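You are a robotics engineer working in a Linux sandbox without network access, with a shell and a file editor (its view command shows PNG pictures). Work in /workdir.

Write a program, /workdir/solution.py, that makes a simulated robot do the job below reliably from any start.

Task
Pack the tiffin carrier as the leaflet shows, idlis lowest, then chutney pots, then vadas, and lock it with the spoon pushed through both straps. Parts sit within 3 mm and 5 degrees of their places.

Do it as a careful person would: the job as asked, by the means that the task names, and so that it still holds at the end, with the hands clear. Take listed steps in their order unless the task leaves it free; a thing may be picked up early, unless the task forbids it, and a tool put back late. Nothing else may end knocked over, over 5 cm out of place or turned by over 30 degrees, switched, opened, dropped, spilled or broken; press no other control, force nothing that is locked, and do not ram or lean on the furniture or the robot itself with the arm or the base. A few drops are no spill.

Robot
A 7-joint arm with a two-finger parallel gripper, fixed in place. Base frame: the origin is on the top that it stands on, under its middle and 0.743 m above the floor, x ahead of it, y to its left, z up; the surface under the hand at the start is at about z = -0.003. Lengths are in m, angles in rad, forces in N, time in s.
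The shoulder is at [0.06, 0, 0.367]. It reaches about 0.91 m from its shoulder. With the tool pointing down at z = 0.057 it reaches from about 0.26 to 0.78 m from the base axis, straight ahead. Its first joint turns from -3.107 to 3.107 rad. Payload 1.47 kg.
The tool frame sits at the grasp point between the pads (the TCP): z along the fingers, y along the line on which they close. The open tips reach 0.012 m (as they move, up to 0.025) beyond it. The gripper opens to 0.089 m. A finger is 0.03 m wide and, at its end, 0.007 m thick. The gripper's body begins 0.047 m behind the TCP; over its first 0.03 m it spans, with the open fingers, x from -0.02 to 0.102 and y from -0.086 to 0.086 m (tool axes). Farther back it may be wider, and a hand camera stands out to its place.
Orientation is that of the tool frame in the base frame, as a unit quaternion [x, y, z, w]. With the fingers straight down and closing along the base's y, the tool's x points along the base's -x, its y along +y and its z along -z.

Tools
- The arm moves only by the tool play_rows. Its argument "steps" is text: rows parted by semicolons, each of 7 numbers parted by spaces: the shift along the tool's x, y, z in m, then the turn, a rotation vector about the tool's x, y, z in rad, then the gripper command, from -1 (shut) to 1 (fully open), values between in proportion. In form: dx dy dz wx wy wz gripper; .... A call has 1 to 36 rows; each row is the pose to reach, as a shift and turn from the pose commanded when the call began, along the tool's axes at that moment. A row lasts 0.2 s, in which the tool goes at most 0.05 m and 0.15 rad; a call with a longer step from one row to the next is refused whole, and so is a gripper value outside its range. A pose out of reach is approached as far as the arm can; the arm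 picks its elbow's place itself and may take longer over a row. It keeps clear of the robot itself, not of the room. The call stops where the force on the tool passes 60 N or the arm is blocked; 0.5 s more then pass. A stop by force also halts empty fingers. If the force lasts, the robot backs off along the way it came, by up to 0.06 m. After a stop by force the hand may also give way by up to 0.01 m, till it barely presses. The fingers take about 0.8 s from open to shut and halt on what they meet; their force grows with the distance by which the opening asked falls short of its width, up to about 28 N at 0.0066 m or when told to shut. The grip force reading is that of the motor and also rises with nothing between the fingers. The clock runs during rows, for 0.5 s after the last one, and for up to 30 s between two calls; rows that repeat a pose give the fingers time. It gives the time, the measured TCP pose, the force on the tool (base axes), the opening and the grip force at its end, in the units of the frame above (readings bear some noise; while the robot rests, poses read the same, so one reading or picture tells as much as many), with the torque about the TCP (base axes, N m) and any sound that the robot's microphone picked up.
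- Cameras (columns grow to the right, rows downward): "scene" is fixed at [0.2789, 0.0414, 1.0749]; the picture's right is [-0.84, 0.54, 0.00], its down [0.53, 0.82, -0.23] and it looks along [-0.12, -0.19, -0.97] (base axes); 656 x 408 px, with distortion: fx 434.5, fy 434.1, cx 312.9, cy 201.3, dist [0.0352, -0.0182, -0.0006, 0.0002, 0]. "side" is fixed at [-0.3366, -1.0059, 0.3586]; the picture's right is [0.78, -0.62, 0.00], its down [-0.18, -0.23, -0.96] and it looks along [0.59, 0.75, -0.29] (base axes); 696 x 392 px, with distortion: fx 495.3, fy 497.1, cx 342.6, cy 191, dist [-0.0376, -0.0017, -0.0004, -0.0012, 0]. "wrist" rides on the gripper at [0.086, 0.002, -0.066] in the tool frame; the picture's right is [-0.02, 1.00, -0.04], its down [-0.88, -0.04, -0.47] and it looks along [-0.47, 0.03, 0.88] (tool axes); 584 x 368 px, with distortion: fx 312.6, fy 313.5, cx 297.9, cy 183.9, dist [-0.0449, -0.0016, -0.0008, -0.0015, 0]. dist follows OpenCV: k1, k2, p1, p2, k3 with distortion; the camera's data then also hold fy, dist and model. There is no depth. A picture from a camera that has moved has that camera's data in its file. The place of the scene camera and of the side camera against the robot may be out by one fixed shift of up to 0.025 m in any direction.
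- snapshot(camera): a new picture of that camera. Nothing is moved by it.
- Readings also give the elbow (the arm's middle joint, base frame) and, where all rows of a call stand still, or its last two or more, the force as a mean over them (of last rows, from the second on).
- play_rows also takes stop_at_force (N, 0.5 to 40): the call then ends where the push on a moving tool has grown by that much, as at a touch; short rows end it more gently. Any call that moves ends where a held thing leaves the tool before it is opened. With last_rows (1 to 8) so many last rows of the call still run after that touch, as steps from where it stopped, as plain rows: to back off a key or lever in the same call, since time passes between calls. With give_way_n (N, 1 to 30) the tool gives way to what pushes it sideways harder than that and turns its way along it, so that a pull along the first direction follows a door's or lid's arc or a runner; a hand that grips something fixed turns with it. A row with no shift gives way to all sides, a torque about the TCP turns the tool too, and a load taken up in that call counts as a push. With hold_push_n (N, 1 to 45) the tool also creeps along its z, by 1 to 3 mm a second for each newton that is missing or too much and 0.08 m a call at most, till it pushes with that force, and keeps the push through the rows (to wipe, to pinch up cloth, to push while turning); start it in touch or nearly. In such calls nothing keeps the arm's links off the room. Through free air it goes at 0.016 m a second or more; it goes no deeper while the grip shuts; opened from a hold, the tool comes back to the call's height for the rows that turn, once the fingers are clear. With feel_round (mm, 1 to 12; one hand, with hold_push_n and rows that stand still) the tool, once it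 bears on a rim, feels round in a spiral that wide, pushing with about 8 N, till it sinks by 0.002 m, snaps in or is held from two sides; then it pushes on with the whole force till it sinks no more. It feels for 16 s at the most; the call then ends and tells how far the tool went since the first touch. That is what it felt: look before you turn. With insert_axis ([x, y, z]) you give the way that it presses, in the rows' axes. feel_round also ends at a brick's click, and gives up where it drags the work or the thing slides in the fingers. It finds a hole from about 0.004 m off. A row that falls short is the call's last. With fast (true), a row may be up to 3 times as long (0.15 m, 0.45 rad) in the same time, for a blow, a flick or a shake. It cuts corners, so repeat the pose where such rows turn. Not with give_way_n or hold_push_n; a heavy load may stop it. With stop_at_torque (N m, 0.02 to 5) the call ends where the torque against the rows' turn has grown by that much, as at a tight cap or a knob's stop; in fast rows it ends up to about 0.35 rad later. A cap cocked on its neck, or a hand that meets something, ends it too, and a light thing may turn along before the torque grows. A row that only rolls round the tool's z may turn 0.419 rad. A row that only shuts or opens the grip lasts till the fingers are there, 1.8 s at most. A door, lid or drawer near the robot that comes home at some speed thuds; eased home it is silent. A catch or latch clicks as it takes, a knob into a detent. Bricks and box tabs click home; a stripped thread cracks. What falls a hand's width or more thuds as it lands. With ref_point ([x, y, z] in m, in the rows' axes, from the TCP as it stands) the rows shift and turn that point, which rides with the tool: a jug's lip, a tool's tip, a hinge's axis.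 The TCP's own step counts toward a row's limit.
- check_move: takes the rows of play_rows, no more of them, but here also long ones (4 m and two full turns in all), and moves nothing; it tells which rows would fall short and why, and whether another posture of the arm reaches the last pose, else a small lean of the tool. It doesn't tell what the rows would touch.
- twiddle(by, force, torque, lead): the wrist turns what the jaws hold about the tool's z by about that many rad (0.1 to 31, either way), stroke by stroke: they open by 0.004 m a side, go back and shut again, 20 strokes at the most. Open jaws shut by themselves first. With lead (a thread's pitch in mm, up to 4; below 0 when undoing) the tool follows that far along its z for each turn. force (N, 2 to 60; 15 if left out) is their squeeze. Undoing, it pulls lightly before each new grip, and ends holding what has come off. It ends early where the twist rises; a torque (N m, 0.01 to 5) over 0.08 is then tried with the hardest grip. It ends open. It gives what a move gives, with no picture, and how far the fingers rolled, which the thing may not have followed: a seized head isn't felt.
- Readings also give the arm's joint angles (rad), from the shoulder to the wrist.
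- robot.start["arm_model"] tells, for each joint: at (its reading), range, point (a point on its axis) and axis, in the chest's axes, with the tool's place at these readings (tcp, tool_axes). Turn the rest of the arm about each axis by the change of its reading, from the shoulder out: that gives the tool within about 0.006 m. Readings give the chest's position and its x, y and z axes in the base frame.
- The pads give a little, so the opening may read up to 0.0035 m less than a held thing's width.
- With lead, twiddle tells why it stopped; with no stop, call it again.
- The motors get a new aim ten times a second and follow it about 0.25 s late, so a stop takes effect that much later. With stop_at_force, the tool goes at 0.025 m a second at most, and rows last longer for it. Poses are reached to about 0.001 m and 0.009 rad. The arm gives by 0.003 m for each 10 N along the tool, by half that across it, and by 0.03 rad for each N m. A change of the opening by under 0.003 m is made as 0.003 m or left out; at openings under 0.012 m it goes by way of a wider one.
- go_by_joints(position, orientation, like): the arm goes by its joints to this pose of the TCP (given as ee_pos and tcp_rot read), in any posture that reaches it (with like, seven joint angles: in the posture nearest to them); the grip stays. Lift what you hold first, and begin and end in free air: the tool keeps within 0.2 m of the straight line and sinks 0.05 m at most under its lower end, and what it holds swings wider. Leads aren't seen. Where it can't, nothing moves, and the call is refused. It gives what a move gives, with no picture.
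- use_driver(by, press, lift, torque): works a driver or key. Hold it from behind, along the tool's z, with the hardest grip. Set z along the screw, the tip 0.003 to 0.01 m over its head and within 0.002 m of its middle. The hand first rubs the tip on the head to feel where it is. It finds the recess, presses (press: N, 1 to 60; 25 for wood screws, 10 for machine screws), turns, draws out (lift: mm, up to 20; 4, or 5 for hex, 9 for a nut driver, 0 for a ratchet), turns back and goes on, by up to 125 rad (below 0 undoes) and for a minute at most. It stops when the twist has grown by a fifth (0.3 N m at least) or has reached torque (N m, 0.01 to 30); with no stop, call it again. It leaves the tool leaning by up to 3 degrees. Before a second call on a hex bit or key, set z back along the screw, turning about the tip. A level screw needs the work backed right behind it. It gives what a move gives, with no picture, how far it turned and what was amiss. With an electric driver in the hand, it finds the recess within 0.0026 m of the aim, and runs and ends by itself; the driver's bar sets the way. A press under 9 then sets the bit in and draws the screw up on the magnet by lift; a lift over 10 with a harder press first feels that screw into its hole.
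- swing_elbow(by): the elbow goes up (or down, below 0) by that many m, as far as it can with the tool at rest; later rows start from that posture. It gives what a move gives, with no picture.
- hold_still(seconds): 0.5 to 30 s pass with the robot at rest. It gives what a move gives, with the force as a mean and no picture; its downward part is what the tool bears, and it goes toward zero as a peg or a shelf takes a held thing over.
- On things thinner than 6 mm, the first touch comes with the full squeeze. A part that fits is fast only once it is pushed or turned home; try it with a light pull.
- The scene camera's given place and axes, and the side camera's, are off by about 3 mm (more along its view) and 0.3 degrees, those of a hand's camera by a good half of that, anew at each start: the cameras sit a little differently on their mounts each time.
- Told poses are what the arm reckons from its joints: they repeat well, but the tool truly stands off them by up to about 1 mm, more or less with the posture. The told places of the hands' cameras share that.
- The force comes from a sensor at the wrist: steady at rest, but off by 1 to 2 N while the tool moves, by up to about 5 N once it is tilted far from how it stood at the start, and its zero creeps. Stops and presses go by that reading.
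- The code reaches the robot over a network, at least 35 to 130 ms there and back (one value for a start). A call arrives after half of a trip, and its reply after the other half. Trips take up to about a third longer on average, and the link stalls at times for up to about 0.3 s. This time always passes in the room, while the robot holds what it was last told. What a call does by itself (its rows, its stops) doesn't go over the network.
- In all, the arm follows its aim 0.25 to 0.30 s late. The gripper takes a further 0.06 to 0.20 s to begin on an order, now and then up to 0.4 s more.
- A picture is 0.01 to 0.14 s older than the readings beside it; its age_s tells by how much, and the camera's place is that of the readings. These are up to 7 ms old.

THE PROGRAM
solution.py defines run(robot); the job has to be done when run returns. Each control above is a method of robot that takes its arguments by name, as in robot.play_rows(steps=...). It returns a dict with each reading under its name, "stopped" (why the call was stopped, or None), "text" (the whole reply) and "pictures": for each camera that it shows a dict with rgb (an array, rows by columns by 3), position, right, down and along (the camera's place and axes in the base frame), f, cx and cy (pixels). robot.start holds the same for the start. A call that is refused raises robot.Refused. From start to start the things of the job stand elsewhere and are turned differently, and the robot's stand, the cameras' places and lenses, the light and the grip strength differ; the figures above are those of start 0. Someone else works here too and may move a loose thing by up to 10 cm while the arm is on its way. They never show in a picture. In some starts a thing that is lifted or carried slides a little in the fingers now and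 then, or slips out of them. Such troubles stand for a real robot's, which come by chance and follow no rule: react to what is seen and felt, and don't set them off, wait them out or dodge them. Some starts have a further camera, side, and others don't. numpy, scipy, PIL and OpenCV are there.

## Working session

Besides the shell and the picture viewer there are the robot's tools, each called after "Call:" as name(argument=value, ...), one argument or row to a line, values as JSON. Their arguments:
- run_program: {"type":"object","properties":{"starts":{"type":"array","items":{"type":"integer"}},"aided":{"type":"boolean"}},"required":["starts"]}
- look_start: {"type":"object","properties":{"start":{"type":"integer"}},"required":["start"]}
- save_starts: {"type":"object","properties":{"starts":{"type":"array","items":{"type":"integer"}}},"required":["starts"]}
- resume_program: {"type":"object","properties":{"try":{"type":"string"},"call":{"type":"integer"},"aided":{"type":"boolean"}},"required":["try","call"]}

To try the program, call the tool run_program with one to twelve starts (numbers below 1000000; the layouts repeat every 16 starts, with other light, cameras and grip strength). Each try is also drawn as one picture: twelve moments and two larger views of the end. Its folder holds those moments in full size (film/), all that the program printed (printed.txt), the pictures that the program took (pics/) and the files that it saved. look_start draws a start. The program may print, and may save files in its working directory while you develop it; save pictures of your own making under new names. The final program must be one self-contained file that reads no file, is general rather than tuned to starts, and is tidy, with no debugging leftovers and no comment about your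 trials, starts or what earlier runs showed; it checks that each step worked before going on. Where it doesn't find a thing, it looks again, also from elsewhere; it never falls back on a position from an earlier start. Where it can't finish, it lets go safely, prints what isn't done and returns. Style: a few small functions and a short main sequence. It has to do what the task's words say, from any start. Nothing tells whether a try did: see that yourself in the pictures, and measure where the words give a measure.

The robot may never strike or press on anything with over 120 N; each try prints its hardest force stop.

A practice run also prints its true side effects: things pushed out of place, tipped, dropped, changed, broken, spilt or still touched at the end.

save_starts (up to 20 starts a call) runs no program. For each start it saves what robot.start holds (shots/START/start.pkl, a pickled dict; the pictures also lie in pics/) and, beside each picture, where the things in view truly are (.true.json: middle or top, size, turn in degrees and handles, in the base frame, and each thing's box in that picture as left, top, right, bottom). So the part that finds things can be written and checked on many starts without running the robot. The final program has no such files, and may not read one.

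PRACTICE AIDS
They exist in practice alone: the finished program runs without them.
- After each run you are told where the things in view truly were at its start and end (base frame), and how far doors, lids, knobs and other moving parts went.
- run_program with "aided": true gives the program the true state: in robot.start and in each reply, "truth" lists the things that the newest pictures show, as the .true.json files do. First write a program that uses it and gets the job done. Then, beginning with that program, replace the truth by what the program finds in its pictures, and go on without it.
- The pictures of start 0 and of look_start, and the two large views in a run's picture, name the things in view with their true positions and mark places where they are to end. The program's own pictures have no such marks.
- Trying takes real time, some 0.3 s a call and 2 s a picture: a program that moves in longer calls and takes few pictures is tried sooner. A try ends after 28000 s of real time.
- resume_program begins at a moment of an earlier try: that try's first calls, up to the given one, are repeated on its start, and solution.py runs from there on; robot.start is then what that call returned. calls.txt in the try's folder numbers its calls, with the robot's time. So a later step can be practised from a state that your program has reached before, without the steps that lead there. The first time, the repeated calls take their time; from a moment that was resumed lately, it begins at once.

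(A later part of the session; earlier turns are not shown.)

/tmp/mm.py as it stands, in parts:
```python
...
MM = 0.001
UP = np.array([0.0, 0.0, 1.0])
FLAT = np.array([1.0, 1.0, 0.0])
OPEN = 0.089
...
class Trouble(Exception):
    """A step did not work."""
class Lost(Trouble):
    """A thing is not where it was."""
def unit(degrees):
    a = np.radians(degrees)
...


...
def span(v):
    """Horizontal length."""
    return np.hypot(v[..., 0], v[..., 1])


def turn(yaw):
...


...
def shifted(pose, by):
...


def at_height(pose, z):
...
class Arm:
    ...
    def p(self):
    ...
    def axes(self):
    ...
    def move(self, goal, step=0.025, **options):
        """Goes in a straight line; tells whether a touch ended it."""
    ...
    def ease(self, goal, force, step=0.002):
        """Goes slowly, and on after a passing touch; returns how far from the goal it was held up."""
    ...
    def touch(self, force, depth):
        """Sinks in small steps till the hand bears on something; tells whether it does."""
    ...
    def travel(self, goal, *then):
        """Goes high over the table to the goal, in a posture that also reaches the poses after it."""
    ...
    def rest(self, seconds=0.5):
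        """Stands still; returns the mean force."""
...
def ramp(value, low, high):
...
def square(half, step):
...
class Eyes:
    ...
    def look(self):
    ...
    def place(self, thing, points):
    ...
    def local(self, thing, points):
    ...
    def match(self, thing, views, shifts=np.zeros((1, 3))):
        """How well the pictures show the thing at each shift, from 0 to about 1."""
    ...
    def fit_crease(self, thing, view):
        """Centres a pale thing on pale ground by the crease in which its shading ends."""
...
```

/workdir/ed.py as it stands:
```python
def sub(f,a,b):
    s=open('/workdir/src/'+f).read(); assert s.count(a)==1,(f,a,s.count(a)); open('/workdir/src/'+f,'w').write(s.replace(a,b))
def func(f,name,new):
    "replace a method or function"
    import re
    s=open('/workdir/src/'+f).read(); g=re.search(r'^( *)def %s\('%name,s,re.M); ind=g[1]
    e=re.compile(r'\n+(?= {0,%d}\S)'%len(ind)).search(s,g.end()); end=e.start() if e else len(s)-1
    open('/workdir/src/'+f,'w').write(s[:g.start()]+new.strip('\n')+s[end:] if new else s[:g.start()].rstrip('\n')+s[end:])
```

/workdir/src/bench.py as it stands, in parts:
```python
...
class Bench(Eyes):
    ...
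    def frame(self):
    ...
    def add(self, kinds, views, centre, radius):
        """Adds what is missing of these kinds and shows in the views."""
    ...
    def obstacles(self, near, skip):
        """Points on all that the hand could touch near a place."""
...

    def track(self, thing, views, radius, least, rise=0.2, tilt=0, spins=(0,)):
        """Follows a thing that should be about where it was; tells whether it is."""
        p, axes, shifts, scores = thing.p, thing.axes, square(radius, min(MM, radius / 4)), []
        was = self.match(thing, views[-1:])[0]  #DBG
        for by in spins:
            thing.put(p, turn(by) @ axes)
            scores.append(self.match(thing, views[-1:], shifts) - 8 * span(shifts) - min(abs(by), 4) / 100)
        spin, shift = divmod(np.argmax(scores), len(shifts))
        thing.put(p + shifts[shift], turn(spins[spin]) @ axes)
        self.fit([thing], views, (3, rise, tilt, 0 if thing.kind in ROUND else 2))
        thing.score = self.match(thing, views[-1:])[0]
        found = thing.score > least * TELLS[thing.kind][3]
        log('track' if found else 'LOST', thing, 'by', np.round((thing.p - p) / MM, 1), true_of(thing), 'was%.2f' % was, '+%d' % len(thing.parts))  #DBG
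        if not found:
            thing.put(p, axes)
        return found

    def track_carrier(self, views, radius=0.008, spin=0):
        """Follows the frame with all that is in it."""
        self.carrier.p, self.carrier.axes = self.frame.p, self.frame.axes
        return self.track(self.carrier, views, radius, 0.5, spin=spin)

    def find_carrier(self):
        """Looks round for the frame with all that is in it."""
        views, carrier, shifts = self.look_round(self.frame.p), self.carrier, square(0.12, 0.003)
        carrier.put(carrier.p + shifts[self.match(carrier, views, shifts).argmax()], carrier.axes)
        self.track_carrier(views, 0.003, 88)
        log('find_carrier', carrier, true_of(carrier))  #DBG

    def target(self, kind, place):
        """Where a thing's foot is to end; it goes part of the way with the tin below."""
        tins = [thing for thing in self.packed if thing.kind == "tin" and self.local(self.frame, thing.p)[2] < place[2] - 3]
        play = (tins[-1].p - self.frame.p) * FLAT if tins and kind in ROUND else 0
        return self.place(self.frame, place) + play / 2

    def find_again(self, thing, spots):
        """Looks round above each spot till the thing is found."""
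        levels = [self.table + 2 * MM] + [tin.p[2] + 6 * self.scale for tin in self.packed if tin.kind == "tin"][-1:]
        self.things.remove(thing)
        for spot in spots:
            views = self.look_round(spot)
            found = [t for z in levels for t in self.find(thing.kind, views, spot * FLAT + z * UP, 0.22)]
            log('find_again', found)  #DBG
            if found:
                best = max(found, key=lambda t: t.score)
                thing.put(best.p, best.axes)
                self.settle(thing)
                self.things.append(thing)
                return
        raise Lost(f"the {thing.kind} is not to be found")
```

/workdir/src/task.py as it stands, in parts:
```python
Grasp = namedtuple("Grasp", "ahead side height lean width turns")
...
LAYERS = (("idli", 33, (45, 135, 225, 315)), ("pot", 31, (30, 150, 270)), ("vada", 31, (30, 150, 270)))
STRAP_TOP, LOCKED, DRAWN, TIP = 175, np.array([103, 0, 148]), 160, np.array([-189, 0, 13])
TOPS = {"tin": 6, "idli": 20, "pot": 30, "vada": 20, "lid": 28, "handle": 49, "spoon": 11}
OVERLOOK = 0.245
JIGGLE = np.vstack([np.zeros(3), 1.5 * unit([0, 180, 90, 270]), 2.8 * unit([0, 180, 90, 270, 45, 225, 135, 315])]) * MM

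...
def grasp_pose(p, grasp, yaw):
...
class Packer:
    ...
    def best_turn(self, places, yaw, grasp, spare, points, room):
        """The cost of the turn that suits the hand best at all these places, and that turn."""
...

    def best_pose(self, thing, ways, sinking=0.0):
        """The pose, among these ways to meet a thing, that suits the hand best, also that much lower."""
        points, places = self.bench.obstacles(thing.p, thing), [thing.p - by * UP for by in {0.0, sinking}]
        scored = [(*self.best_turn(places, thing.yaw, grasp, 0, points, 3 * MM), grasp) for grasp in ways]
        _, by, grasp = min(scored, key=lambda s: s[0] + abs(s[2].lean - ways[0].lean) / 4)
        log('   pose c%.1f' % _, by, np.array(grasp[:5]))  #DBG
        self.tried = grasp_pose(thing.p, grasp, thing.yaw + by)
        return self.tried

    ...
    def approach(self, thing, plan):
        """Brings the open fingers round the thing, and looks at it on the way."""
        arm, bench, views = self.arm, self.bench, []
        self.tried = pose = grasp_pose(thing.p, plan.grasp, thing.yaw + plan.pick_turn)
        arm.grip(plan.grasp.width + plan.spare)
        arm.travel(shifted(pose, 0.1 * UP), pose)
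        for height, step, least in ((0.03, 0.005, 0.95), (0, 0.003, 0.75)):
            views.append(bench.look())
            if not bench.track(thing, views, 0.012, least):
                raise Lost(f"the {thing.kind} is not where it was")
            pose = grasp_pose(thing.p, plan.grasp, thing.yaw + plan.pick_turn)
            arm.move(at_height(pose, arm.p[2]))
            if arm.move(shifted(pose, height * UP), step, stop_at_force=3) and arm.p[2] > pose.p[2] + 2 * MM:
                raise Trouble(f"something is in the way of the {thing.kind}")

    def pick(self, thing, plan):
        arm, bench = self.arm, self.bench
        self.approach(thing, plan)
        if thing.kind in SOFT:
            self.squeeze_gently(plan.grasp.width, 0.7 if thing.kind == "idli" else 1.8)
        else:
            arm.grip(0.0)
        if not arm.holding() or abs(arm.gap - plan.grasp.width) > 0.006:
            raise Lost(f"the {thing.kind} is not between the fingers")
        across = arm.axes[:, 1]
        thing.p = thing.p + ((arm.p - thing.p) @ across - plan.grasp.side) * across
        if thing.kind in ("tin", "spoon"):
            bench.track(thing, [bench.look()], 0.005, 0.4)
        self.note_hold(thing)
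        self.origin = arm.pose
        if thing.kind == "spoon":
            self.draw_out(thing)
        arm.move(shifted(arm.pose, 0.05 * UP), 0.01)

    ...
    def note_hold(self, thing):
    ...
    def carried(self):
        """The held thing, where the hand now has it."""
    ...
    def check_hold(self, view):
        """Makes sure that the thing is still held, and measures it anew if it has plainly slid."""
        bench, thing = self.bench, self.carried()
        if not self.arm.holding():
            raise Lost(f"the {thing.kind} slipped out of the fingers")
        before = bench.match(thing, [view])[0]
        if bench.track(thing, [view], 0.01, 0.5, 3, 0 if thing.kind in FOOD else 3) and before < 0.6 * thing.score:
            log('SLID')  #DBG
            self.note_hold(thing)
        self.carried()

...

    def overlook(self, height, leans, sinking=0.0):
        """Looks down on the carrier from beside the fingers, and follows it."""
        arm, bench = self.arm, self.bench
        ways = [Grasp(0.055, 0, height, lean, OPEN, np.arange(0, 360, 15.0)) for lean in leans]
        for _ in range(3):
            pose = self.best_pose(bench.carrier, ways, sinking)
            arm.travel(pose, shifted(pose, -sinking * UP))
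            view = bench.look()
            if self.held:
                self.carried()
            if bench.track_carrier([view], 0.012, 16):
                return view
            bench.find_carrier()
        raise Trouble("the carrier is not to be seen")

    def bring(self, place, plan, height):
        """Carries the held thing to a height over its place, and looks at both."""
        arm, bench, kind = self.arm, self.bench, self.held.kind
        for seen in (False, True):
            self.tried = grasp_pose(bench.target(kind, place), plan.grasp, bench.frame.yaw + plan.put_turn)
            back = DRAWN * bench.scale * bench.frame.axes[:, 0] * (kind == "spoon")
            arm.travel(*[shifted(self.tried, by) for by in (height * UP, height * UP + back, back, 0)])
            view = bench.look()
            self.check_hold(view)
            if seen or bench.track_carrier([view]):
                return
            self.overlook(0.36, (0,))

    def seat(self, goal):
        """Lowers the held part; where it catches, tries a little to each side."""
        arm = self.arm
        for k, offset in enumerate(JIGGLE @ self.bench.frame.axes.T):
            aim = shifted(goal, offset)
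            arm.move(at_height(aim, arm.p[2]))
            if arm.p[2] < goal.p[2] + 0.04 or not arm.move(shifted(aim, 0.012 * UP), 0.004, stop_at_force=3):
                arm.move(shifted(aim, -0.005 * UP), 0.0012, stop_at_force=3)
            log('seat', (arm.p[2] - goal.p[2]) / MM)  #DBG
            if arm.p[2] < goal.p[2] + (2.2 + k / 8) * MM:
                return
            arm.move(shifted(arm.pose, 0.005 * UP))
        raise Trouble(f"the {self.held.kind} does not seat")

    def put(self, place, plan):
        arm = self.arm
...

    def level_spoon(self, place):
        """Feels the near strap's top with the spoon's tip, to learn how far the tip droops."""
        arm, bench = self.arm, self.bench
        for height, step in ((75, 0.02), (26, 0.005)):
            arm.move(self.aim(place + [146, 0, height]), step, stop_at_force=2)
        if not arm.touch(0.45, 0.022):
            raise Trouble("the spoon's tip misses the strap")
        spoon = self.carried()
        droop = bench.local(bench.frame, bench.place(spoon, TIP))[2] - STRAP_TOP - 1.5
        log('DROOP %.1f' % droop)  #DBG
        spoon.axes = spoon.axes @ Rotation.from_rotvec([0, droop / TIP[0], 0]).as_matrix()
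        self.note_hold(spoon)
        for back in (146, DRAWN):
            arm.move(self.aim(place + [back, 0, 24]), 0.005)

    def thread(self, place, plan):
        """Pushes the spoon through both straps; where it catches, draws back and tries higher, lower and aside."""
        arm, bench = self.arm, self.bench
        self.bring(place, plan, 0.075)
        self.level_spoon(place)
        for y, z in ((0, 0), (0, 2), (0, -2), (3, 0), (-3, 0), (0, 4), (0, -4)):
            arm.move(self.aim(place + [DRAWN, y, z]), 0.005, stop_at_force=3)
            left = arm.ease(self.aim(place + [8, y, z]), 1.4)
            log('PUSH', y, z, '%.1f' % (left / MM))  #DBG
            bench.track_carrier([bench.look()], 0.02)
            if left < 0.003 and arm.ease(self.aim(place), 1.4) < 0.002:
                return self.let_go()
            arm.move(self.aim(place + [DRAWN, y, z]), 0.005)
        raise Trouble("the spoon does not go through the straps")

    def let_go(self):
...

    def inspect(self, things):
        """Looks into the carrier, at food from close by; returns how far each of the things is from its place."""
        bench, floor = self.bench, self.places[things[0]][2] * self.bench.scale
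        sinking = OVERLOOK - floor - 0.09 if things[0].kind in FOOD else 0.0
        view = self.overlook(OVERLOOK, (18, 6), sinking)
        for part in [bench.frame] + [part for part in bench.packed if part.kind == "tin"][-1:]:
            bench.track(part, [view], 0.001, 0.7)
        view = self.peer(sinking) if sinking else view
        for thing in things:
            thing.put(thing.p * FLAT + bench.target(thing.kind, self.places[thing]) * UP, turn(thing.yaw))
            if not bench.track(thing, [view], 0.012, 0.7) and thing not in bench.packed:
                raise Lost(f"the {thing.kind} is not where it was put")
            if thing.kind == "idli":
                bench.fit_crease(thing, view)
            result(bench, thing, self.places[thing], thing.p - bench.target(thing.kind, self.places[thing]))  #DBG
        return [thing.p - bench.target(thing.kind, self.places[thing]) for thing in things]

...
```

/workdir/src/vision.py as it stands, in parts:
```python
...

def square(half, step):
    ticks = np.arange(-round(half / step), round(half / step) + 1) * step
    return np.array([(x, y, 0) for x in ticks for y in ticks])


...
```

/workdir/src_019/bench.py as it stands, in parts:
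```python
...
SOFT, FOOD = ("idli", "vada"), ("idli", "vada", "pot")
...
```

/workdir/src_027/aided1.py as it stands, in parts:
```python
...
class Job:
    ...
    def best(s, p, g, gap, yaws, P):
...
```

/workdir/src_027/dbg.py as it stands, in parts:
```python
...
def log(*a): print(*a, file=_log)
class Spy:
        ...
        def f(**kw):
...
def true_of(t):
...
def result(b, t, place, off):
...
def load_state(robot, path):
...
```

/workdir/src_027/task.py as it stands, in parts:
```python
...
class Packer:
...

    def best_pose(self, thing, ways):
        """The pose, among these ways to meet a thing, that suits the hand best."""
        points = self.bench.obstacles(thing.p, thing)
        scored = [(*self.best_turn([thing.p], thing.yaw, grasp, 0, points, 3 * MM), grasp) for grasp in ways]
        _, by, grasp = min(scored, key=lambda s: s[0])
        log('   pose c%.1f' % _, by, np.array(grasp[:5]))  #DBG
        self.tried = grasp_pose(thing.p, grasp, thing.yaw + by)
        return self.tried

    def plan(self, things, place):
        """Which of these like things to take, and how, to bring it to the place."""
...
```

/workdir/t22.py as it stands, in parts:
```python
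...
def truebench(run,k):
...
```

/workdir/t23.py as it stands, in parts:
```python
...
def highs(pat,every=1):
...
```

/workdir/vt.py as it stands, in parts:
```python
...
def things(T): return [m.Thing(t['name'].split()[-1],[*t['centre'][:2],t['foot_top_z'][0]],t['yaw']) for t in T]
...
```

```bash
cd /workdir && python3 - <<'E'
from ed import *
sub('bench.py','''            scores.append(self.match(thing, views[-1:], shifts) - 8 * span(shifts) - min(abs(by), 4) / 100)''',
'''            scores.append(self.match(thing, views, shifts) - 0.08 * ramp(span(shifts), 0, 0.007) - min(abs(by), 4) / 100)''')
func('bench.py','track_carrier','''
    def carrier_shows(self, view):
        """Whether the frame, with all that is in it, plainly stands where it stood."""
        log('shows %.2f' % self.match(self.carrier, [view], square(MM, MM / 2)).max(), true_of(self.frame))  #DBG
        return self.match(self.carrier, [view], square(MM, MM / 2)).max() > 0.19

    def track_carrier(self, views, spin=20):
        """Follows the frame with all that is in it, then the frame and the top tin each by itself."""
        self.carrier.p, self.carrier.axes = self.frame.p, self.frame.axes
        if not self.track(self.carrier, views, 0.012, 0.6, spins=range(-spin, spin + 1, 2)):
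            return False
        self.track(self.frame, views, 0.002, 0.65, spins=np.arange(-2, 2.1, 0.5))
        for tin in self.top_tin():
            self.track(tin, views, 0.003, 1.0)
        return True

    def top_tin(self):
        return [thing for thing in self.packed if thing.kind == "tin"][-1:]
''')
sub('bench.py','self.track_carrier(views, 0.003, 88)','self.track_carrier(views, 88)')
func('bench.py','target','''
    def target(self, kind, place):
        """Where a thing's foot is to end; food goes half of the way with its tin."""
        play = sum((tin.p - self.frame.p) * FLAT for tin in self.top_tin() if kind in FOOD)
        return self.place(self.frame, place) + play / 2
''')
sub('bench.py','''for tin in self.packed if tin.kind == "tin"][-1:]
        self.things.remove''','''for tin in self.top_tin()]
        self.things.remove''')
sub('task.py','np.array([103, 0, 148])','np.array([103, 0, 145.5])')
sub('task.py','OVERLOOK = 0.245\n','ACROSS = np.add.outer((90, 270), (0, -12, 12, -24, 24)).ravel()\n')
func('task.py','best_pose','''
    def best_pose(self, thing, ways):
        """The pose, among these ways to meet a thing, that suits the hand best."""
        points = self.bench.obstacles(thing.p, thing)
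        scored = [(*self.best_turn([thing.p], thing.yaw, grasp, 0, points, 3 * MM), grasp) for grasp in ways]
        _, by, grasp = min(scored, key=lambda s: s[0] + abs(s[2].lean - ways[0].lean) / 4)
        log('   pose c%.1f' % _, by, np.array(grasp[:5]))  #DBG
        self.tried = grasp_pose(thing.p, grasp, thing.yaw + by)
        return self.tried
''')
func('task.py','overlook','''
    def look_down(self, thing):
        """A picture from straight above a thing, with its length across the picture; from higher up with a full hand."""
        height, leans = (0.34, (0, 10)) if self.held else (0.26, (18, 8, 26))
        self.arm.travel(self.best_pose(thing, [Grasp(0.055, 0, height + self.bench.table - thing.p[2], lean, OPEN, ACROSS)
                                               for lean in leans]))
        view = self.bench.look()
        if self.held:
            self.carried()
        return view

    def overlook(self):
        """Looks down on the carrier, and follows it."""
        for _ in range(3):
            view = self.look_down(self.bench.frame)
            if self.bench.track_carrier([view]):
                return view
            self.bench.find_carrier()
        raise Trouble("the carrier is not to be seen")
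''')
sub('task.py','''            if seen or bench.track_carrier([view]):
                return
            self.overlook(0.36, (0,))''','''            if bench.carrier_shows(view) or seen:
                return
            self.overlook()''')
func('task.py','seat','''
    def seat(self, goal):
        """Lowers the held part to just above its seat; where it catches, tries a little to each side."""
        arm, free = self.arm, self.arm.rest()[2]
        for k, offset in enumerate(JIGGLE @ self.bench.frame.axes.T):
            aim = shifted(goal, offset + (2 + k / 8) * MM * UP)
            arm.move(at_height(aim, arm.p[2]))
            if arm.p[2] < goal.p[2] + 0.04 or not arm.move(shifted(aim, 0.01 * UP), 0.004, stop_at_force=3):
                arm.move(aim, 0.0012, stop_at_force=3)
            log('seat', (arm.p[2] - goal.p[2]) / MM, arm.rest()[2] - free)  #DBG
            if arm.p[2] < aim.p[2] + 1.2 * MM and arm.rest()[2] - free < 0.7:
                return
            arm.move(shifted(arm.pose, 0.006 * UP))
        raise Trouble(f"the {self.held.kind} does not seat")
''')
func('task.py','level_spoon','''
    def amend_hold(self, bowl, tip):
        """Notes that the two ends of the held spoon are off by so much, in its own axes."""
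        spoon, bend = self.carried(), Rotation.from_rotvec(np.cross(unit(0), tip - bowl) / TIP[0])
        spoon.put(self.bench.place(spoon, bowl), spoon.axes @ bend.as_matrix())
        self.note_hold(spoon)

    def level_spoon(self, place):
        """Feels the near strap's top with the spoon's tip, to learn how far the tip droops."""
        arm, bench = self.arm, self.bench
        for height, step in ((75, 0.02), (28, 0.005)):
            arm.move(self.aim(place + [146, 0, height]), step, stop_at_force=2)
        if not arm.touch(0.45, 0.026):
            raise Trouble("the spoon's tip misses the strap")
        droop = bench.local(bench.frame, bench.place(self.carried(), TIP))[2] - STRAP_TOP - 1.5
        log('DROOP %.1f' % droop)  #DBG
        self.amend_hold(np.zeros(3), -droop * UP)
        for back in (146, DRAWN):
            arm.move(self.aim(place + [back, 0, 24]), 0.005)

    def push_through(self, place):
        """Pushes the spoon in by stages, and gives way where its stem bears on the near strap; tells whether it is in."""
        arm = self.arm
        arm.move(self.aim(place + [DRAWN, 0, 0]), 0.005, stop_at_force=3)
        free = arm.rest()
        for back in (110, 80, 55, 40, 32, 26, 0):
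            left = arm.ease(self.aim(place + [back, 0, 0]), 1.6)
            push = (arm.rest() - free) @ self.bench.frame.axes * [0, 1, 1]
            log('PUSH', back, '%.1f' % (left / MM), np.round(push, 2))  #DBG
            self.amend_hold(-1.5 * np.sign(push) * (abs(push) > 0.35), np.zeros(3))
            if left > 0.006:
                return False
        return True
''')
func('task.py','thread','''
    def thread(self, place, plan):
        """Pushes the spoon through both straps; where it catches, draws back and tries higher, lower and aside."""
        for y, z in ((0, 2.5), (0, 2.5), (0, 4.5), (0, 1), (3, 2.5), (-3, 2.5)):
            self.bring(place, plan, 0.075)
            self.level_spoon(place + 2.5 * UP)
            if self.push_through(place + [0, y, z]):
                return self.let_go()
            for height in (z, 75):
                self.arm.move(self.aim(place + [DRAWN, y, height]), 0.005)
            self.overlook()
        raise Trouble("the spoon does not go through the straps")
''')
func('task.py','peer','')
func('task.py','inspect','''
    def inspect(self, things):
        """Looks into the carrier; returns how far each of the things is from its place."""
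        bench, views, spoon = self.bench, [self.overlook()], things[0].kind == "spoon"
        if spoon:
            views.append(self.look_down(things[0]))
        for thing in things:
            thing.put(thing.p * FLAT + bench.target(thing.kind, self.places[thing]) * UP, turn(thing.yaw))
            if not bench.track(thing, views, 0.012, 0.5 if spoon else 0.7, 2 if spoon else 0.2) and thing not in bench.packed:
                raise Lost(f"the {thing.kind} is not where it was put")
            if thing.kind == "idli":
                bench.fit_crease(thing, views[0])
            result(bench, thing, self.places[thing], thing.p - bench.target(thing.kind, self.places[thing]))  #DBG
        return [thing.p - bench.target(thing.kind, self.places[thing]) for thing in things]
''')
E
./mk task.py dbg.py; grep -h "would fall short" runs/029*/log.txt | sed -E 's/.*\(row [0-9]+: //; s/; short.*//' | sort | uniq -c
```

```text
(no output)
```

Call:
run_program(
  starts=[6,11,14,37],
  aided=true,
)

```text
start 6: the program ran to its end; ended at 1324 s after 970 calls; force stops 0; side effects: none; picture: runs/033_start6/film.png
truly, at the start (base frame, m): tiffin frame middle [0.3, -0.345, 0.079], turned -178.0 degrees; tiffin tin middle [0.336, -0.131, 0.02], turned 166.0 degrees; tiffin tin middle [0.195, -0.128, 0.02], turned -32.0 degrees; tiffin tin middle [0.339, 0.004, 0.02], turned -179.0 degrees; tiffin lid middle [0.208, 0.013, 0.011], turned 134.0 degrees; idli middle [0.331, -0.537, 0.008], turned 56.0 degrees; idli middle [0.339, -0.59, 0.008], turned 79.0 degrees; idli middle [0.197, -0.616, 0.008], turned 86.0 degrees; idli middle [0.213, -0.537, 0.008], turned 161.0 degrees; chutney pot middle [0.282, -0.617, 0.012], turned 33.0 degrees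; chutney pot middle [0.338, -0.663, 0.012], turned -26.0 degrees; chutney pot middle [0.359, -0.717, 0.012], turned -155.0 degrees; vada middle [0.369, -0.456, 0.004], turned -111.0 degrees; vada middle [0.2, -0.725, 0.008], turned 109.0 degrees; vada middle [0.275, -0.682, 0.008], turned 161.0 degrees; tiffin handle middle [-0.008, -0.66, 0.018], turned -82.0 degrees
truly, at the end (base frame, m): tiffin frame middle [0.3, -0.345, 0.079], turned -178.0 degrees; tiffin tin middle [0.3, -0.346, 0.059], turned 148.0 degrees; tiffin tin middle [0.3, -0.346, 0.097], turned 50.0 degrees; tiffin tin middle [0.3, -0.346, 0.02], turned 143.0 degrees; tiffin lid middle [0.301, -0.347, 0.127], turned 76.0 degrees; idli middle [0.322, -0.322, 0.013], turned 169.0 degrees; idli middle [0.277, -0.324, 0.013], turned 165.0 degrees; idli middle [0.324, -0.368, 0.013], turned 133.0 degrees; idli middle [0.279, -0.369, 0.013], turned 88.0 degrees; chutney pot middle [0.326, -0.36, 0.057], turned 80.0 degrees; chutney pot middle [0.299, -0.316, 0.057], turned -49.0 degrees; chutney pot middle [0.274, -0.361, 0.057], turned 141.0 degrees; vada middle [0.3, -0.316, 0.091], turned -84.0 degrees; vada middle [0.274, -0.362, 0.091], turned 57.0 degrees; vada middle [0.326, -0.36, 0.091], turned -142.0 degrees; tiffin handle middle [0.301, -0.345, 0.164], turned 2.0 degrees

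start 11: the program ran to its end; ended at 1663 s after 1230 calls; force stops 0; side effects: none; picture: runs/033_start11/film.png
truly, at the start (base frame, m): tiffin frame middle [0.295, 0.092, 0.085], turned 140.0 degrees; tiffin tin middle [0.359, 0.344, 0.024], turned -1.0 degrees; tiffin tin middle [0.21, 0.348, 0.024], turned 171.0 degrees; tiffin tin middle [0.362, 0.497, 0.024], turned 74.0 degrees; tiffin lid middle [0.207, 0.499, 0.015], turned -85.0 degrees; idli middle [0.258, -0.305, 0.011], turned -105.0 degrees; idli middle [0.383, -0.184, 0.011], turned 110.0 degrees; idli middle [0.266, -0.134, 0.011], turned -64.0 degrees; idli middle [0.407, -0.243, 0.011], turned -98.0 degrees; chutney pot middle [0.406, -0.117, 0.016], turned 121.0 degrees; chutney pot middle [0.258, -0.21, 0.016], turned 79.0 degrees; chutney pot middle [0.386, -0.318, 0.016], turned 112.0 degrees; vada middle [0.321, -0.15, 0.011], turned -13.0 degrees; vada middle [0.329, -0.212, 0.011], turned 119.0 degrees; vada middle [0.324, -0.273, 0.011], turned 158.0 degrees; tiffin handle middle [0.206, -0.208, 0.026], turned 88.0 degrees
truly, at the end (base frame, m): tiffin frame middle [0.296, 0.091, 0.085], turned 140.0 degrees; tiffin tin middle [0.295, 0.09, 0.024], turned -80.0 degrees; tiffin tin middle [0.296, 0.09, 0.064], turned 72.0 degrees; tiffin tin middle [0.297, 0.091, 0.105], turned 8.0 degrees; tiffin lid middle [0.297, 0.091, 0.138], turned -135.0 degrees; idli middle [0.263, 0.086, 0.017], turned 122.0 degrees; idli middle [0.298, 0.056, 0.017], turned 45.0 degrees; idli middle [0.292, 0.122, 0.017], turned -143.0 degrees; idli middle [0.328, 0.093, 0.017], turned -84.0 degrees; chutney pot middle [0.306, 0.061, 0.062], turned 76.0 degrees; chutney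 pot middle [0.314, 0.113, 0.062], turned 174.0 degrees; chutney pot middle [0.266, 0.094, 0.062], turned 152.0 degrees; vada middle [0.307, 0.062, 0.098], turned -37.0 degrees; vada middle [0.318, 0.115, 0.098], turned -149.0 degrees; vada middle [0.266, 0.097, 0.098], turned -163.0 degrees; tiffin handle middle [0.296, 0.09, 0.178], turned 140.0 degrees
Starting over with the tin: the tin does not seat

start 14: the program ran to its end; ended at 1402 s after 1005 calls; force stops 0; side effects: none; picture: runs/033_start14/film.png
truly, at the start (base frame, m): tiffin frame middle [0.414, 0.197, 0.076], turned -111.0 degrees; tiffin tin middle [0.608, 0.541, 0.019], turned -80.0 degrees; tiffin tin middle [0.655, 0.32, 0.019], turned -59.0 degrees; tiffin tin middle [0.735, 0.442, 0.019], turned 1.0 degrees; tiffin lid middle [0.512, 0.41, 0.01], turned -69.0 degrees; idli middle [0.554, 0.094, 0.002], turned -164.0 degrees; idli middle [0.433, -0.082, 0.006], turned -21.0 degrees; idli middle [0.331, -0.165, 0.006], turned -34.0 degrees; idli middle [0.328, 0.009, 0.006], turned -106.0 degrees; chutney pot middle [0.355, -0.219, 0.011], turned 151.0 degrees; chutney pot middle [0.25, -0.153, 0.011], turned -169.0 degrees; chutney pot middle [0.359, -0.109, 0.011], turned -119.0 degrees; vada middle [0.481, 0.036, 0.002], turned 171.0 degrees; vada middle [0.399, -0.167, 0.006], turned -40.0 degrees; vada middle [0.289, -0.084, 0.006], turned 66.0 degrees; tiffin handle middle [0.244, -0.051, 0.02], turned 65.0 degrees
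truly, at the end (base frame, m): tiffin frame middle [0.415, 0.2, 0.076], turned -112.0 degrees; tiffin tin middle [0.413, 0.201, 0.056], turned -112.0 degrees; tiffin tin middle [0.413, 0.201, 0.018], turned -51.0 degrees; tiffin tin middle [0.413, 0.201, 0.095], turned -9.0 degrees; tiffin lid middle [0.514, 0.41, 0.01], turned -78.0 degrees; idli middle [0.401, 0.23, 0.012], turned -78.0 degrees; idli middle [0.426, 0.171, 0.012], turned -84.0 degrees; idli middle [0.384, 0.188, 0.012], turned 43.0 degrees; idli middle [0.443, 0.212, 0.012], turned -164.0 degrees; chutney pot middle [0.389, 0.182, 0.055], turned 59.0 degrees; chutney pot middle [0.44, 0.19, 0.055], turned -151.0 degrees; chutney pot middle [0.408, 0.231, 0.055], turned -11.0 degrees; vada middle [0.407, 0.23, 0.088], turned -108.0 degrees; vada middle [0.442, 0.192, 0.088], turned -33.0 degrees; vada middle [0.392, 0.182, 0.088], turned 143.0 degrees; tiffin handle middle [0.244, -0.051, 0.02], turned 65.0 degrees
Starting over with the lid: the lid does not seat
Starting over with the lid: the lid does not seat
Stopped, as it slipped out of the fingers. Not packed: lid, handle, spoon

start 37: the program ran to its end; ended at 474 s after 306 calls; force stops 0; side effects: the hand isn't clear of tiffin frame; picture: runs/033_start37/film.png
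truly, at the start (base frame, m): tiffin frame middle [0.247, 0.013, 0.09], turned -174.0 degrees; tiffin tin middle [0.159, 0.361, 0.025], turned 156.0 degrees; tiffin tin middle [0.184, 0.216, 0.025], turned -79.0 degrees; tiffin tin middle [0.316, 0.374, 0.025], turned 59.0 degrees; tiffin lid middle [0.328, 0.223, 0.015], turned 124.0 degrees; idli middle [0.391, 0.019, 0.007], turned 109.0 degrees; idli middle [0.416, -0.323, 0.012], turned -36.0 degrees; idli middle [0.302, -0.17, 0.012], turned -135.0 degrees; idli middle [0.243, -0.176, 0.012], turned -143.0 degrees; chutney pot middle [0.373, -0.161, 0.017], turned 26.0 degrees; chutney pot middle [0.341, -0.228, 0.017], turned 77.0 degrees; chutney pot middle [0.339, -0.313, 0.017], turned 34.0 degrees; vada middle [0.275, -0.326, 0.012], turned -20.0 degrees; vada middle [0.412, -0.251, 0.012], turned 140.0 degrees; vada middle [0.257, -0.244, 0.012], turned -111.0 degrees; tiffin handle middle [0.2, -0.269, 0.027], turned 105.0 degrees
truly, at the end (base frame, m): tiffin frame middle [0.247, 0.013, 0.09], turned -174.0 degrees; tiffin tin middle [0.159, 0.361, 0.025], turned 156.0 degrees; tiffin tin middle [0.184, 0.216, 0.025], turned -79.0 degrees; tiffin tin middle [0.247, 0.013, 0.026], turned 46.0 degrees; tiffin lid middle [0.328, 0.223, 0.015], turned 124.0 degrees; idli middle [0.275, -0.009, 0.018], turned 30.0 degrees; idli middle [0.226, -0.015, 0.018], turned -101.0 degrees; idli middle [0.269, 0.041, 0.018], turned -64.0 degrees; idli middle [0.219, 0.036, 0.018], turned -133.0 degrees; chutney pot middle [0.373, -0.161, 0.017], turned 26.0 degrees; chutney pot middle [0.341, -0.228, 0.017], turned 77.0 degrees; chutney pot middle [0.339, -0.313, 0.017], turned 34.0 degrees; vada middle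 [0.275, -0.326, 0.012], turned -20.0 degrees; vada middle [0.412, -0.251, 0.012], turned 140.0 degrees; vada middle [0.257, -0.244, 0.012], turned -111.0 degrees; tiffin handle middle [0.2, -0.269, 0.027], turned 105.0 degrees
Starting over with the idli: out of reach
Stopped, as out of reach. Not packed: idli, tin, pot, pot, pot, tin, vada, vada, vada, lid, handle, spoon
```

```bash
cd /workdir; ./rs 033; for s in 6 11 14; do grep -E "^seat|^PLAN (tin|lid|handle)" runs/033_start$s/log.txt | awk '/^seat/{printf "%.1f/%.1f ",$2,$3} /^PLAN/{printf "|%s ",substr($2,1,1)}' | cut -c1-330; echo; done; grep -h -E "^PUSH|^DROOP|RESULT spoon" runs/033*/log.txt | tr -s ' ' | tr '\n' ';'; echo; grep -h "^shows" runs/033*/log.txt | awk '{printf "%s ",$2}'; echo; grep -B2 -m1 "^TROUBLE" runs/033_start37/log.txt | tr -s ' '| cut -c1-220; grep -m3 "would fall" runs/033_start37/log.txt | cut -c1-200
```

```text
6: t1.0/0.1 i0.7/0.8 i4.8/5.4 > i1.2/1.3 i4.9/4.1 > i2.8/1.9 > i0.2/0.5 > i0.2/0.5 i0.6/0.9 ~ t1.0/1.1 p0.6/0.7 p1.0/0.5 p0.5/1.0 t1.1/1.0 v0.9/0.6 v0.4/1.0 v0.2/0.9 l1.7/2.3 h0.6/1.0 s0.7
11: t0.9/1.0 i1.2/1.1 i6.3/6.4 > i6.3/6.4 > i2.8/2.3 > i2.2/1.5 > i0.2/0.1 i0.6/0.1 i0.1/0.1 ~ t1.7/2.0 > t0.9/1.0 p0.8/1.0 p0.9/0.5 p0.8/0.3 ~ ! t0.7/0.5 v0.1/0.6 v0.8/1.6 v0.8/0.9 l1.4/3.0 h2.1/2.4 > h1.0/2.4 s1.5
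14: t0.4/1.0 i1.0/1.3 i2.2/2.9 > i0.1/1.2 i1.0/1.5 i0.6/1.8 t3.3/3.6 > t1.7/1.4 > t0.6/0.0 p1.3/1.8 p0.7/1.1 p0.1/0.8 t3.1/2.4 > t2.7/1.6 > t1.2/0.8 v0.6/0.4 v0.7/1.2 v0.9/0.6 ~ ! ~ !
37: ~ t0.8/0.3 i0.8/0.9 i3.1/2.4 > i1.3/1.2 i1.2/1.5 !
|t 1.9/0.0 |t 1.8/-0.0 |t 2.6/-0.0 |l 2.3/-0.2 |h 2.3/-0.1 

|t 2.7/0.0 |t 2.1/0.0 |t 4.5/1.4 4.6/0.9 7.3/0.1 8.1/-0.2 4.6/1.3 4.6/1.4 10.0/-0.1 8.5/0.4 10.2/1.5 4.4/1.3 9.8/1.6 7.4/0.1 10.5/1.4 |t 6.0/1.6 6.0/1.5 2.8/0.1 |l 2.2/1.1 2.3/0.1 |h 3.1/1.2 3.1/1.2 3.7/-0.6 3.0/1.6 3.6/0.1 

|t 157.2/1.0 157.2/0.0 2.0/0.4 |t 2.0/0.1 |t 2.5/0.2 |l 5.6/0.9 5.6/1.3 5.7/1.1 5.9/0.8 5.6/0.8 5.7/1.2 10.8/0.9 5.4/1.1 9.1/1.1 5.6/1.1 10.6/0.6 5.3/1.0 8.0/1.0 |l 7.9/0.8 7.8/0.8 7.4/0.9 7.2/0.9 7.2/1.1 7.3/0.9 12.4/1.0 11.6/1.1 7.1/1.3 12.3/1.3 7.2/0.7 6.8/1.2 7.0/1.0 

DROOP -11.7;PUSH 110 0.0 [0. 0.08 0.26];PUSH 80 0.0 [-0. 0.21 0.27];PUSH 55 0.0 [0. 0.23 0.34];PUSH 40 0.0 [0. 0.01 0.34];PUSH 32 0.0 [0. 0.18 0.26];PUSH 26 0.0 [0. 0.09 0.42];PUSH 0 0.0 [0. 0.13 0.4 ];RESULT spoon seen [ 1. -1.1 0.3] 1.5 ;DROOP -0.1;PUSH 110 0.0 [ 0. -0. -0.14];PUSH 80 0.0 [ 0. -0.04 -0.02];PUSH 55 0.0 [-0. -0.07 -0.04];PUSH 40 0.0 [ 0. 0.01 -0.18];PUSH 32 0.0 [ 0. -0.02 -0.09];PUSH 26 0.0 [-0. 0.1 -0.21];PUSH 0 0.0 [-0. 0. -0.24];RESULT spoon seen [ 0.1 0.5 -0.5] 0.7 ;
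0.38 0.35 0.36 0.35 0.33 0.34 0.41 0.29 0.36 0.32 0.31 0.37 0.30 0.33 0.30 0.18 0.16 0.20 0.35 0.25 0.31 0.35 0.32 0.24 0.29 0.27 0.39 0.17 0.16 0.26 0.27 0.34 0.27 0.25 0.37 0.30 0.41 0.34 0.35 0.39 0.30 0.35 0.33 0.40 0.25 0.27 0.32 0.36 0.27 0.30 0.31 0.36 0.30 0.25 0.26 
 #295 play 3 t465 [269.4 -5.8 81.2] y151.2 l-0.2 r0.1 F [0.2, 0.0, 0.1] M [-0.02, 0.02, 0.01] g49.3/0.0 q [ 1.9 0.2 -1.6 3. 1.2 0.3 -0.3] 
 #296 play 7 t465 [269.9 -5.8 83.3] y151.2 l-0.2 r0.1 F [0.0, -0.1, 0.1] M [0.0, 0.0, -0.01] g49.3/0.0 q [ 2. 0.3 -1.6 3. 1.2 0.3 -0.3] out of reach, approached as far as the arm can
TROUBLE out of reach
```

```bash
cd /workdir && grep -h -B1 "^SLID" runs/0{29,33}*/log.txt | grep "^track" | sed -E 's/track (\w+)\[[^]]*\] y\S+/\1/; s/ +/ /g; s/\[ /[/g; s/ \+0.*//' ; echo; grep -h -A1 -E "snap" runs/033_start14/log.txt | grep -B1 -E "^(track|LOST) lid" | tr -s ' ' | cut -c1-110 | grep -v "^--" | paste - - | head -9; ./lg 033_start14 985 1010 | tail -22 | grep -E "#|TROUB" | head -5; grep -E "RESULT (lid|handle|tin)" runs/033_start11/log.txt | tr -s ' '
```

```text
idli t0.2 s0.48 by [1.2 -0.1 -0.8] ERR [-0.1 -1.1 -0.8] tilt0 was0.26
pot t0.1 s0.74 by [-0.4 -0.5 -1.8] ERR [-0.8 -1.5 1.5] tilt2 was0.42
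pot t0.1 s0.58 by [0.1 -0.2 -1.1] ERR [-0.6 -0.8 -0.5] tilt0 was0.29
tin t0.1 s0.40 by [0.5 -0.7 -0.4] ERR [-0.2 -0.7 0.2] tilt0 was0.14
vada t0.2 s0.69 by [0.4 -0.9 -1.5] ERR [-0.5 -0. -0.1] tilt1 was0.41
spoon t5.1 s0.46 by [-1.4 -0.2 -0.8] no truth was0.27
pot t0.2 s0.39 by [1.2 1.5 -0.3] ERR [1.7 1.3 2.7] tilt0 was0.18
pot t0.3 s0.64 by [-1. -0.2 -2.5] ERR [-1.1 0. 0.1] tilt0 was0.30
lid t0.7 s0.40 by [0.1 -0.7 1. ] ERR [-0.5 -1.1 0.1] tilt0 was0.17
tin t0.6 s0.38 by [0.1 0.2 -1.6] ERR [1.3 -0.2 1.7] tilt1 was0.16
tin t0.8 s0.32 by [0.7 2.8 -1.9] ERR [0.4 2.4 4.1] tilt0 was0.05
lid t1.6 s0.28 by [0.8 -0.8 -2. ] ERR [-0.1 -1.3 3.9] tilt1 was0.09
lid t1.5 s0.16 by [3.8 -2.8 -0.1] ERR [2.3 -2.9 5.8] tilt0 was0.02
tin t0.3 s0.33 by [-0.2 -0.7 -0.5] ERR [0.3 -0.5 0.5] tilt0 was0.18
tin t0.3 s0.43 by [-0.8 -0.5 -0.1] ERR [-0.6 0.1 0.7] tilt0 was0.23

 #826 snap s091	track lid[511.5 409.3 -4.2] y-0.0 t0.0 s0.38 by [-0.5 -1.7 -0.1] ERR [-0.5 -0.7 -1.2] tilt0 was0.25 +0
 #830 snap s092	track lid[511.4 409.2 -4.3] y-0.0 t0.0 s0.34 by [-0.1 -0.1 -0.1] ERR [-0.6 -0.8 -1.3] tilt0 was0.34 +0
 #840 snap s093	track lid[414.9 197.7 186.9] y-10.3 t1.6 s0.28 by [ 0.8 -0.8 -2. ] ERR [-0.1 -1.3 3.9] tilt1 was0.09 +0
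 #924 snap s097	track lid[512.4 409.4 -4.2] y0.0 t0.0 s0.36 by [-0.5 -0.9 -0. ] ERR [-0.6 -0.6 -1.2] tilt0 was0.29 +0
 #928 snap s098	track lid[512.3 409.2 -4.1] y0.0 t0.0 s0.29 by [-0.1 -0.2 0.1] ERR [-0.7 -0.8 -1.1] tilt0 was0.28 +0
 #938 snap s099	track lid[417.3 195.1 188.8] y-30.5 t1.5 s0.16 by [ 3.8 -2.8 -0.1] ERR [ 2.3 -2.9 5.8] tilt0 was0.02 +0
 #1000 play 1 [512.2 408.6 65.2] y-140.1 l0.1 F [-0.04, 0.17, 0.42] g12.0/0.1 
 #1001 hold [512.2 408.6 65.2] y-140.1 l0.1 F [-0.05, 0.17, 0.43] g12.0/0.0 
 #1002 play 4 [512. 409.3 95.9] y-140.1 l0.3 F [-0.2, 0.0, 0.1] g12.0/0.1 
 #1003 play 7 [512.3 409.3 249.6] y-140.1 l0.3 F [0.0, 0.2, 0.4] g12.0/0.0 
 #1004 play 1 [512.3 409.3 249.4] y-140.1 l0.1 F [-0.08, 0.11, 0.4] g88.8/0.0 
RESULT tin seen [0.1 0.9 0.1] 0.9 TRUE [ 0. 1. -0.] 1.0 tilt0
RESULT tin seen [-1.7 0.1 0.1] 1.7 TRUE [-2. 0. -0.3] 2.0 tilt0
RESULT tin seen [0.8 0.4 0.1] 0.9 TRUE [ 1. 0. -0.3] 1.0 tilt0
RESULT tin seen [-0.4 -0.6 0.1] 0.7 TRUE [0. 0. 0.5] 0.5 tilt0
RESULT lid seen [0.3 1.4 0.2] 1.4 TRUE [0. 2. 2.3] 3.0 tilt0
RESULT handle seen [-0.4 2. 0. ] 2.1 TRUE [0. 1. 2.1] 2.4 tilt0
RESULT handle seen [-0. -1. 0.] 1.0 TRUE [ 0. -1. 2.1] 2.4 tilt0
```

```bash
cd /workdir && python3 - <<'E'
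from ed import *
sub('vision.py','''def square(half, step):
    ticks = np.arange(-round(half / step), round(half / step) + 1) * step
    return np.array([(x, y, 0) for x in ticks for y in ticks])''','''def square(half, step=MM, heights=(0,)):
    ticks = np.arange(-round(half / step), round(half / step) + 1) * step
    return np.array(list(itertools.product(ticks, ticks, heights)))''')
sub('bench.py','def track(self, thing, views, radius, least, rise=0.2, tilt=0, spins=(0,)):','def track(self, thing, views, shifts, least, tilt=0, spins=(0,)):')
sub('bench.py','p, axes, shifts, scores = thing.p, thing.axes, square(radius, min(MM, radius / 4)), []','p, axes, scores = thing.p, thing.axes, []')
sub('bench.py','(3, rise, tilt,','(3, 3 if shifts[:, 2].any() else 0.2, tilt,')
sub('bench.py','views, 0.012, 0.6,','views, square(0.012), 0.6,')
sub('bench.py','views, 0.002, 0.65,','views, square(0.002, MM / 2), 0.65,')
sub('bench.py','views, 0.003, 1.0)','views, square(0.003), 1.0)')
sub('task.py','bench.track(thing, views, 0.012, least)','bench.track(thing, views, square(0.012), least)')
sub('task.py','[bench.look()], 0.005, 0.4)','[bench.look()], square(0.005), 0.4)')
sub('task.py','''        before = bench.match(thing, [view])[0]
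        if bench.track(thing, [view], 0.01, 0.5, 3, 0 if thing.kind in FOOD else 3) and before < 0.6 * thing.score:
''','''        score, height = bench.match(thing, [view])[0], thing.p[2]
        found = bench.track(thing, [view], square(0.002, MM, np.arange(-14, 2) * MM), 0.5, 0 if thing.kind in FOOD else 3)
        if found and (score < 0.6 * thing.score or thing.p[2] < height - 2.5 * MM):
''')
sub('task.py','''bench.track(thing, views, 0.012, 0.5 if spoon else 0.7, 2 if spoon else 0.2)''','''bench.track(thing, views, shifts, 0.5 if kind == "spoon" else 0.7)''')
sub('task.py','''        bench, views, spoon = self.bench, [self.overlook()], things[0].kind == "spoon"
        if spoon:
''','''        bench, views, kind = self.bench, [self.overlook()], things[0].kind
        shifts = square(0.012, MM, (0,) if kind in FOOD else np.arange(-2, 7, 2) * MM)
        if kind == "spoon":
''')
E
cat > t26.py <<'E'
from t23 import *
R={}
for run,k in list(highs('029*'))+list(highs('033*')):
    b,v=truebench(run,k); f=b.frame; t=max([t for t in b.things if m.span(t.p-f.p)<.05 and t.kind not in m.FOOD],key=lambda t:t.p[2]); p=t.p
    b.track(t,[v],m.square(.004,.001,np.arange(-2,7,2)*.001),0); R.setdefault(run,{}).setdefault(t.kind[0]+'%d'%((p[2]-f.p[2])/b.scale//40),[]).append((t.p-p)[2]*1000)
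for r in R: print(r,*['%s %.1f..%.1f'%(k,min(x),max(x)) for k,x in R[r].items()],sep=' | ')
E
python3 t26.py
cat > src/exp.py <<'E'


def run(robot):
    k = load_state(robot, '033_start37/state37.pkl'); arm = k.arm; arm.opening = arm.gap
    for i in range(4):
        try: arm.move(at_height(arm.pose, .25)); print('ok'); break
        except Trouble as t:
            print(arm.p, arm.last['elbow'], np.round(arm.last['joint angles'], 2))
            arm.last = robot.swing_elbow(by=-0.03); print('  ', arm.p, arm.last['elbow'], np.round(arm.last['joint angles'], 2), arm.last['stopped'])
E
ls runs/033_start37/state*| head -3; sed -i "s/state37.pkl/$(ls runs/033_start37 | grep -m1 '^state')/" src/exp.py; ./mk task.py exp.py dbg.py
```

```text
029_start10 | t0 1.7..2.4 | t1 0.6..1.0 | t2 0.7..0.9 | l3 -1.0..-1.0 | h3 -0.9..-0.1
029_start11 | t0 1.6..2.2 | t1 1.6..1.9 | t2 1.0..1.5 | l3 -0.8..-0.8
029_start14 | t0 2.2..3.4 | t1 2.1..2.4 | t2 1.1..1.7 | l3 0.4..0.4 | h3 -0.3..-0.3
029_start6 | t0 2.2..3.1 | t1 1.3..1.7 | t2 1.3..1.8 | l3 -0.0..-0.0
033_start14 | t0 2.8..3.7 | t1 2.5..3.1 | t2 1.6..1.7
033_start6 | t0 3.1..3.1
runs/033_start37/state127.pkl
runs/033_start37/state209.pkl
runs/033_start37/state259.pkl
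```

Call:
resume_program(
  try="033_start37",
  call=296,
  aided=true,
)

```text
start 37: the program ran to its end; ended at 473 s after 8 calls; force stops 0; side effects: the hand isn't clear of tiffin frame; picture: runs/034_start37/film.png
truly, at the start (base frame, m): tiffin frame middle [0.247, 0.013, 0.09], turned -174.0 degrees; tiffin tin middle [0.159, 0.361, 0.025], turned 156.0 degrees; tiffin tin middle [0.184, 0.216, 0.025], turned -79.0 degrees; tiffin tin middle [0.316, 0.374, 0.025], turned 59.0 degrees; tiffin lid middle [0.328, 0.223, 0.015], turned 124.0 degrees; idli middle [0.391, 0.019, 0.007], turned 109.0 degrees; idli middle [0.416, -0.323, 0.012], turned -36.0 degrees; idli middle [0.302, -0.17, 0.012], turned -135.0 degrees; idli middle [0.243, -0.176, 0.012], turned -143.0 degrees; chutney pot middle [0.373, -0.161, 0.017], turned 26.0 degrees; chutney pot middle [0.341, -0.228, 0.017], turned 77.0 degrees; chutney pot middle [0.339, -0.313, 0.017], turned 34.0 degrees; vada middle [0.275, -0.326, 0.012], turned -20.0 degrees; vada middle [0.412, -0.251, 0.012], turned 140.0 degrees; vada middle [0.257, -0.244, 0.012], turned -111.0 degrees; tiffin handle middle [0.2, -0.269, 0.027], turned 105.0 degrees
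truly, at the end (base frame, m): tiffin frame middle [0.247, 0.013, 0.09], turned -174.0 degrees; tiffin tin middle [0.159, 0.361, 0.025], turned 156.0 degrees; tiffin tin middle [0.184, 0.216, 0.025], turned -79.0 degrees; tiffin tin middle [0.247, 0.013, 0.026], turned 46.0 degrees; tiffin lid middle [0.328, 0.223, 0.015], turned 124.0 degrees; idli middle [0.275, -0.009, 0.018], turned 30.0 degrees; idli middle [0.226, -0.015, 0.018], turned -101.0 degrees; idli middle [0.269, 0.041, 0.018], turned -64.0 degrees; idli middle [0.219, 0.036, 0.018], turned -133.0 degrees; chutney pot middle [0.373, -0.161, 0.017], turned 26.0 degrees; chutney pot middle [0.341, -0.228, 0.017], turned 77.0 degrees; chutney pot middle [0.339, -0.313, 0.017], turned 34.0 degrees; vada middle [0.275, -0.326, 0.012], turned -20.0 degrees; vada middle [0.412, -0.251, 0.012], turned 140.0 degrees; vada middle [0.257, -0.244, 0.012], turned -111.0 degrees; tiffin handle middle [0.2, -0.269, 0.027], turned 105.0 degrees
[ 0.2696 -0.0059  0.0835] [0.0792, 0.089, 0.6499] [ 1.98  0.26 -1.62  3.04  1.17  0.29 -0.3 ]
   [ 0.2696 -0.0058  0.0835] [0.055, 0.1542, 0.6219] [ 1.95  0.51 -1.52  3.01  1.39  0.52 -0.42] None
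[ 0.2698 -0.0057  0.0948] [0.032, 0.1569, 0.6179] [ 2.08  0.56 -1.66  3.03  1.31  0.58 -0.35]
   [ 0.2701 -0.0057  0.095 ] [0.0169, 0.193, 0.59] [ 2.06  0.71 -1.6   3.02  1.4   0.73 -0.4 ] None
[ 0.2698 -0.0057  0.1015] [0.0051, 0.1929, 0.5869] [ 2.11  0.74 -1.66  3.03  1.36  0.76 -0.37]
   [ 0.27   -0.0055  0.1015] [0.006, 0.193, 0.587] [ 2.11  0.74 -1.66  3.03  1.36  0.76 -0.37] None
[ 0.27   -0.0055  0.1015] [0.006, 0.193, 0.587] [ 2.11  0.74 -1.66  3.03  1.36  0.76 -0.37]
   [ 0.27   -0.0055  0.1015] [0.006, 0.193, 0.587] [ 2.11  0.74 -1.66  3.03  1.36  0.76 -0.37] None
```

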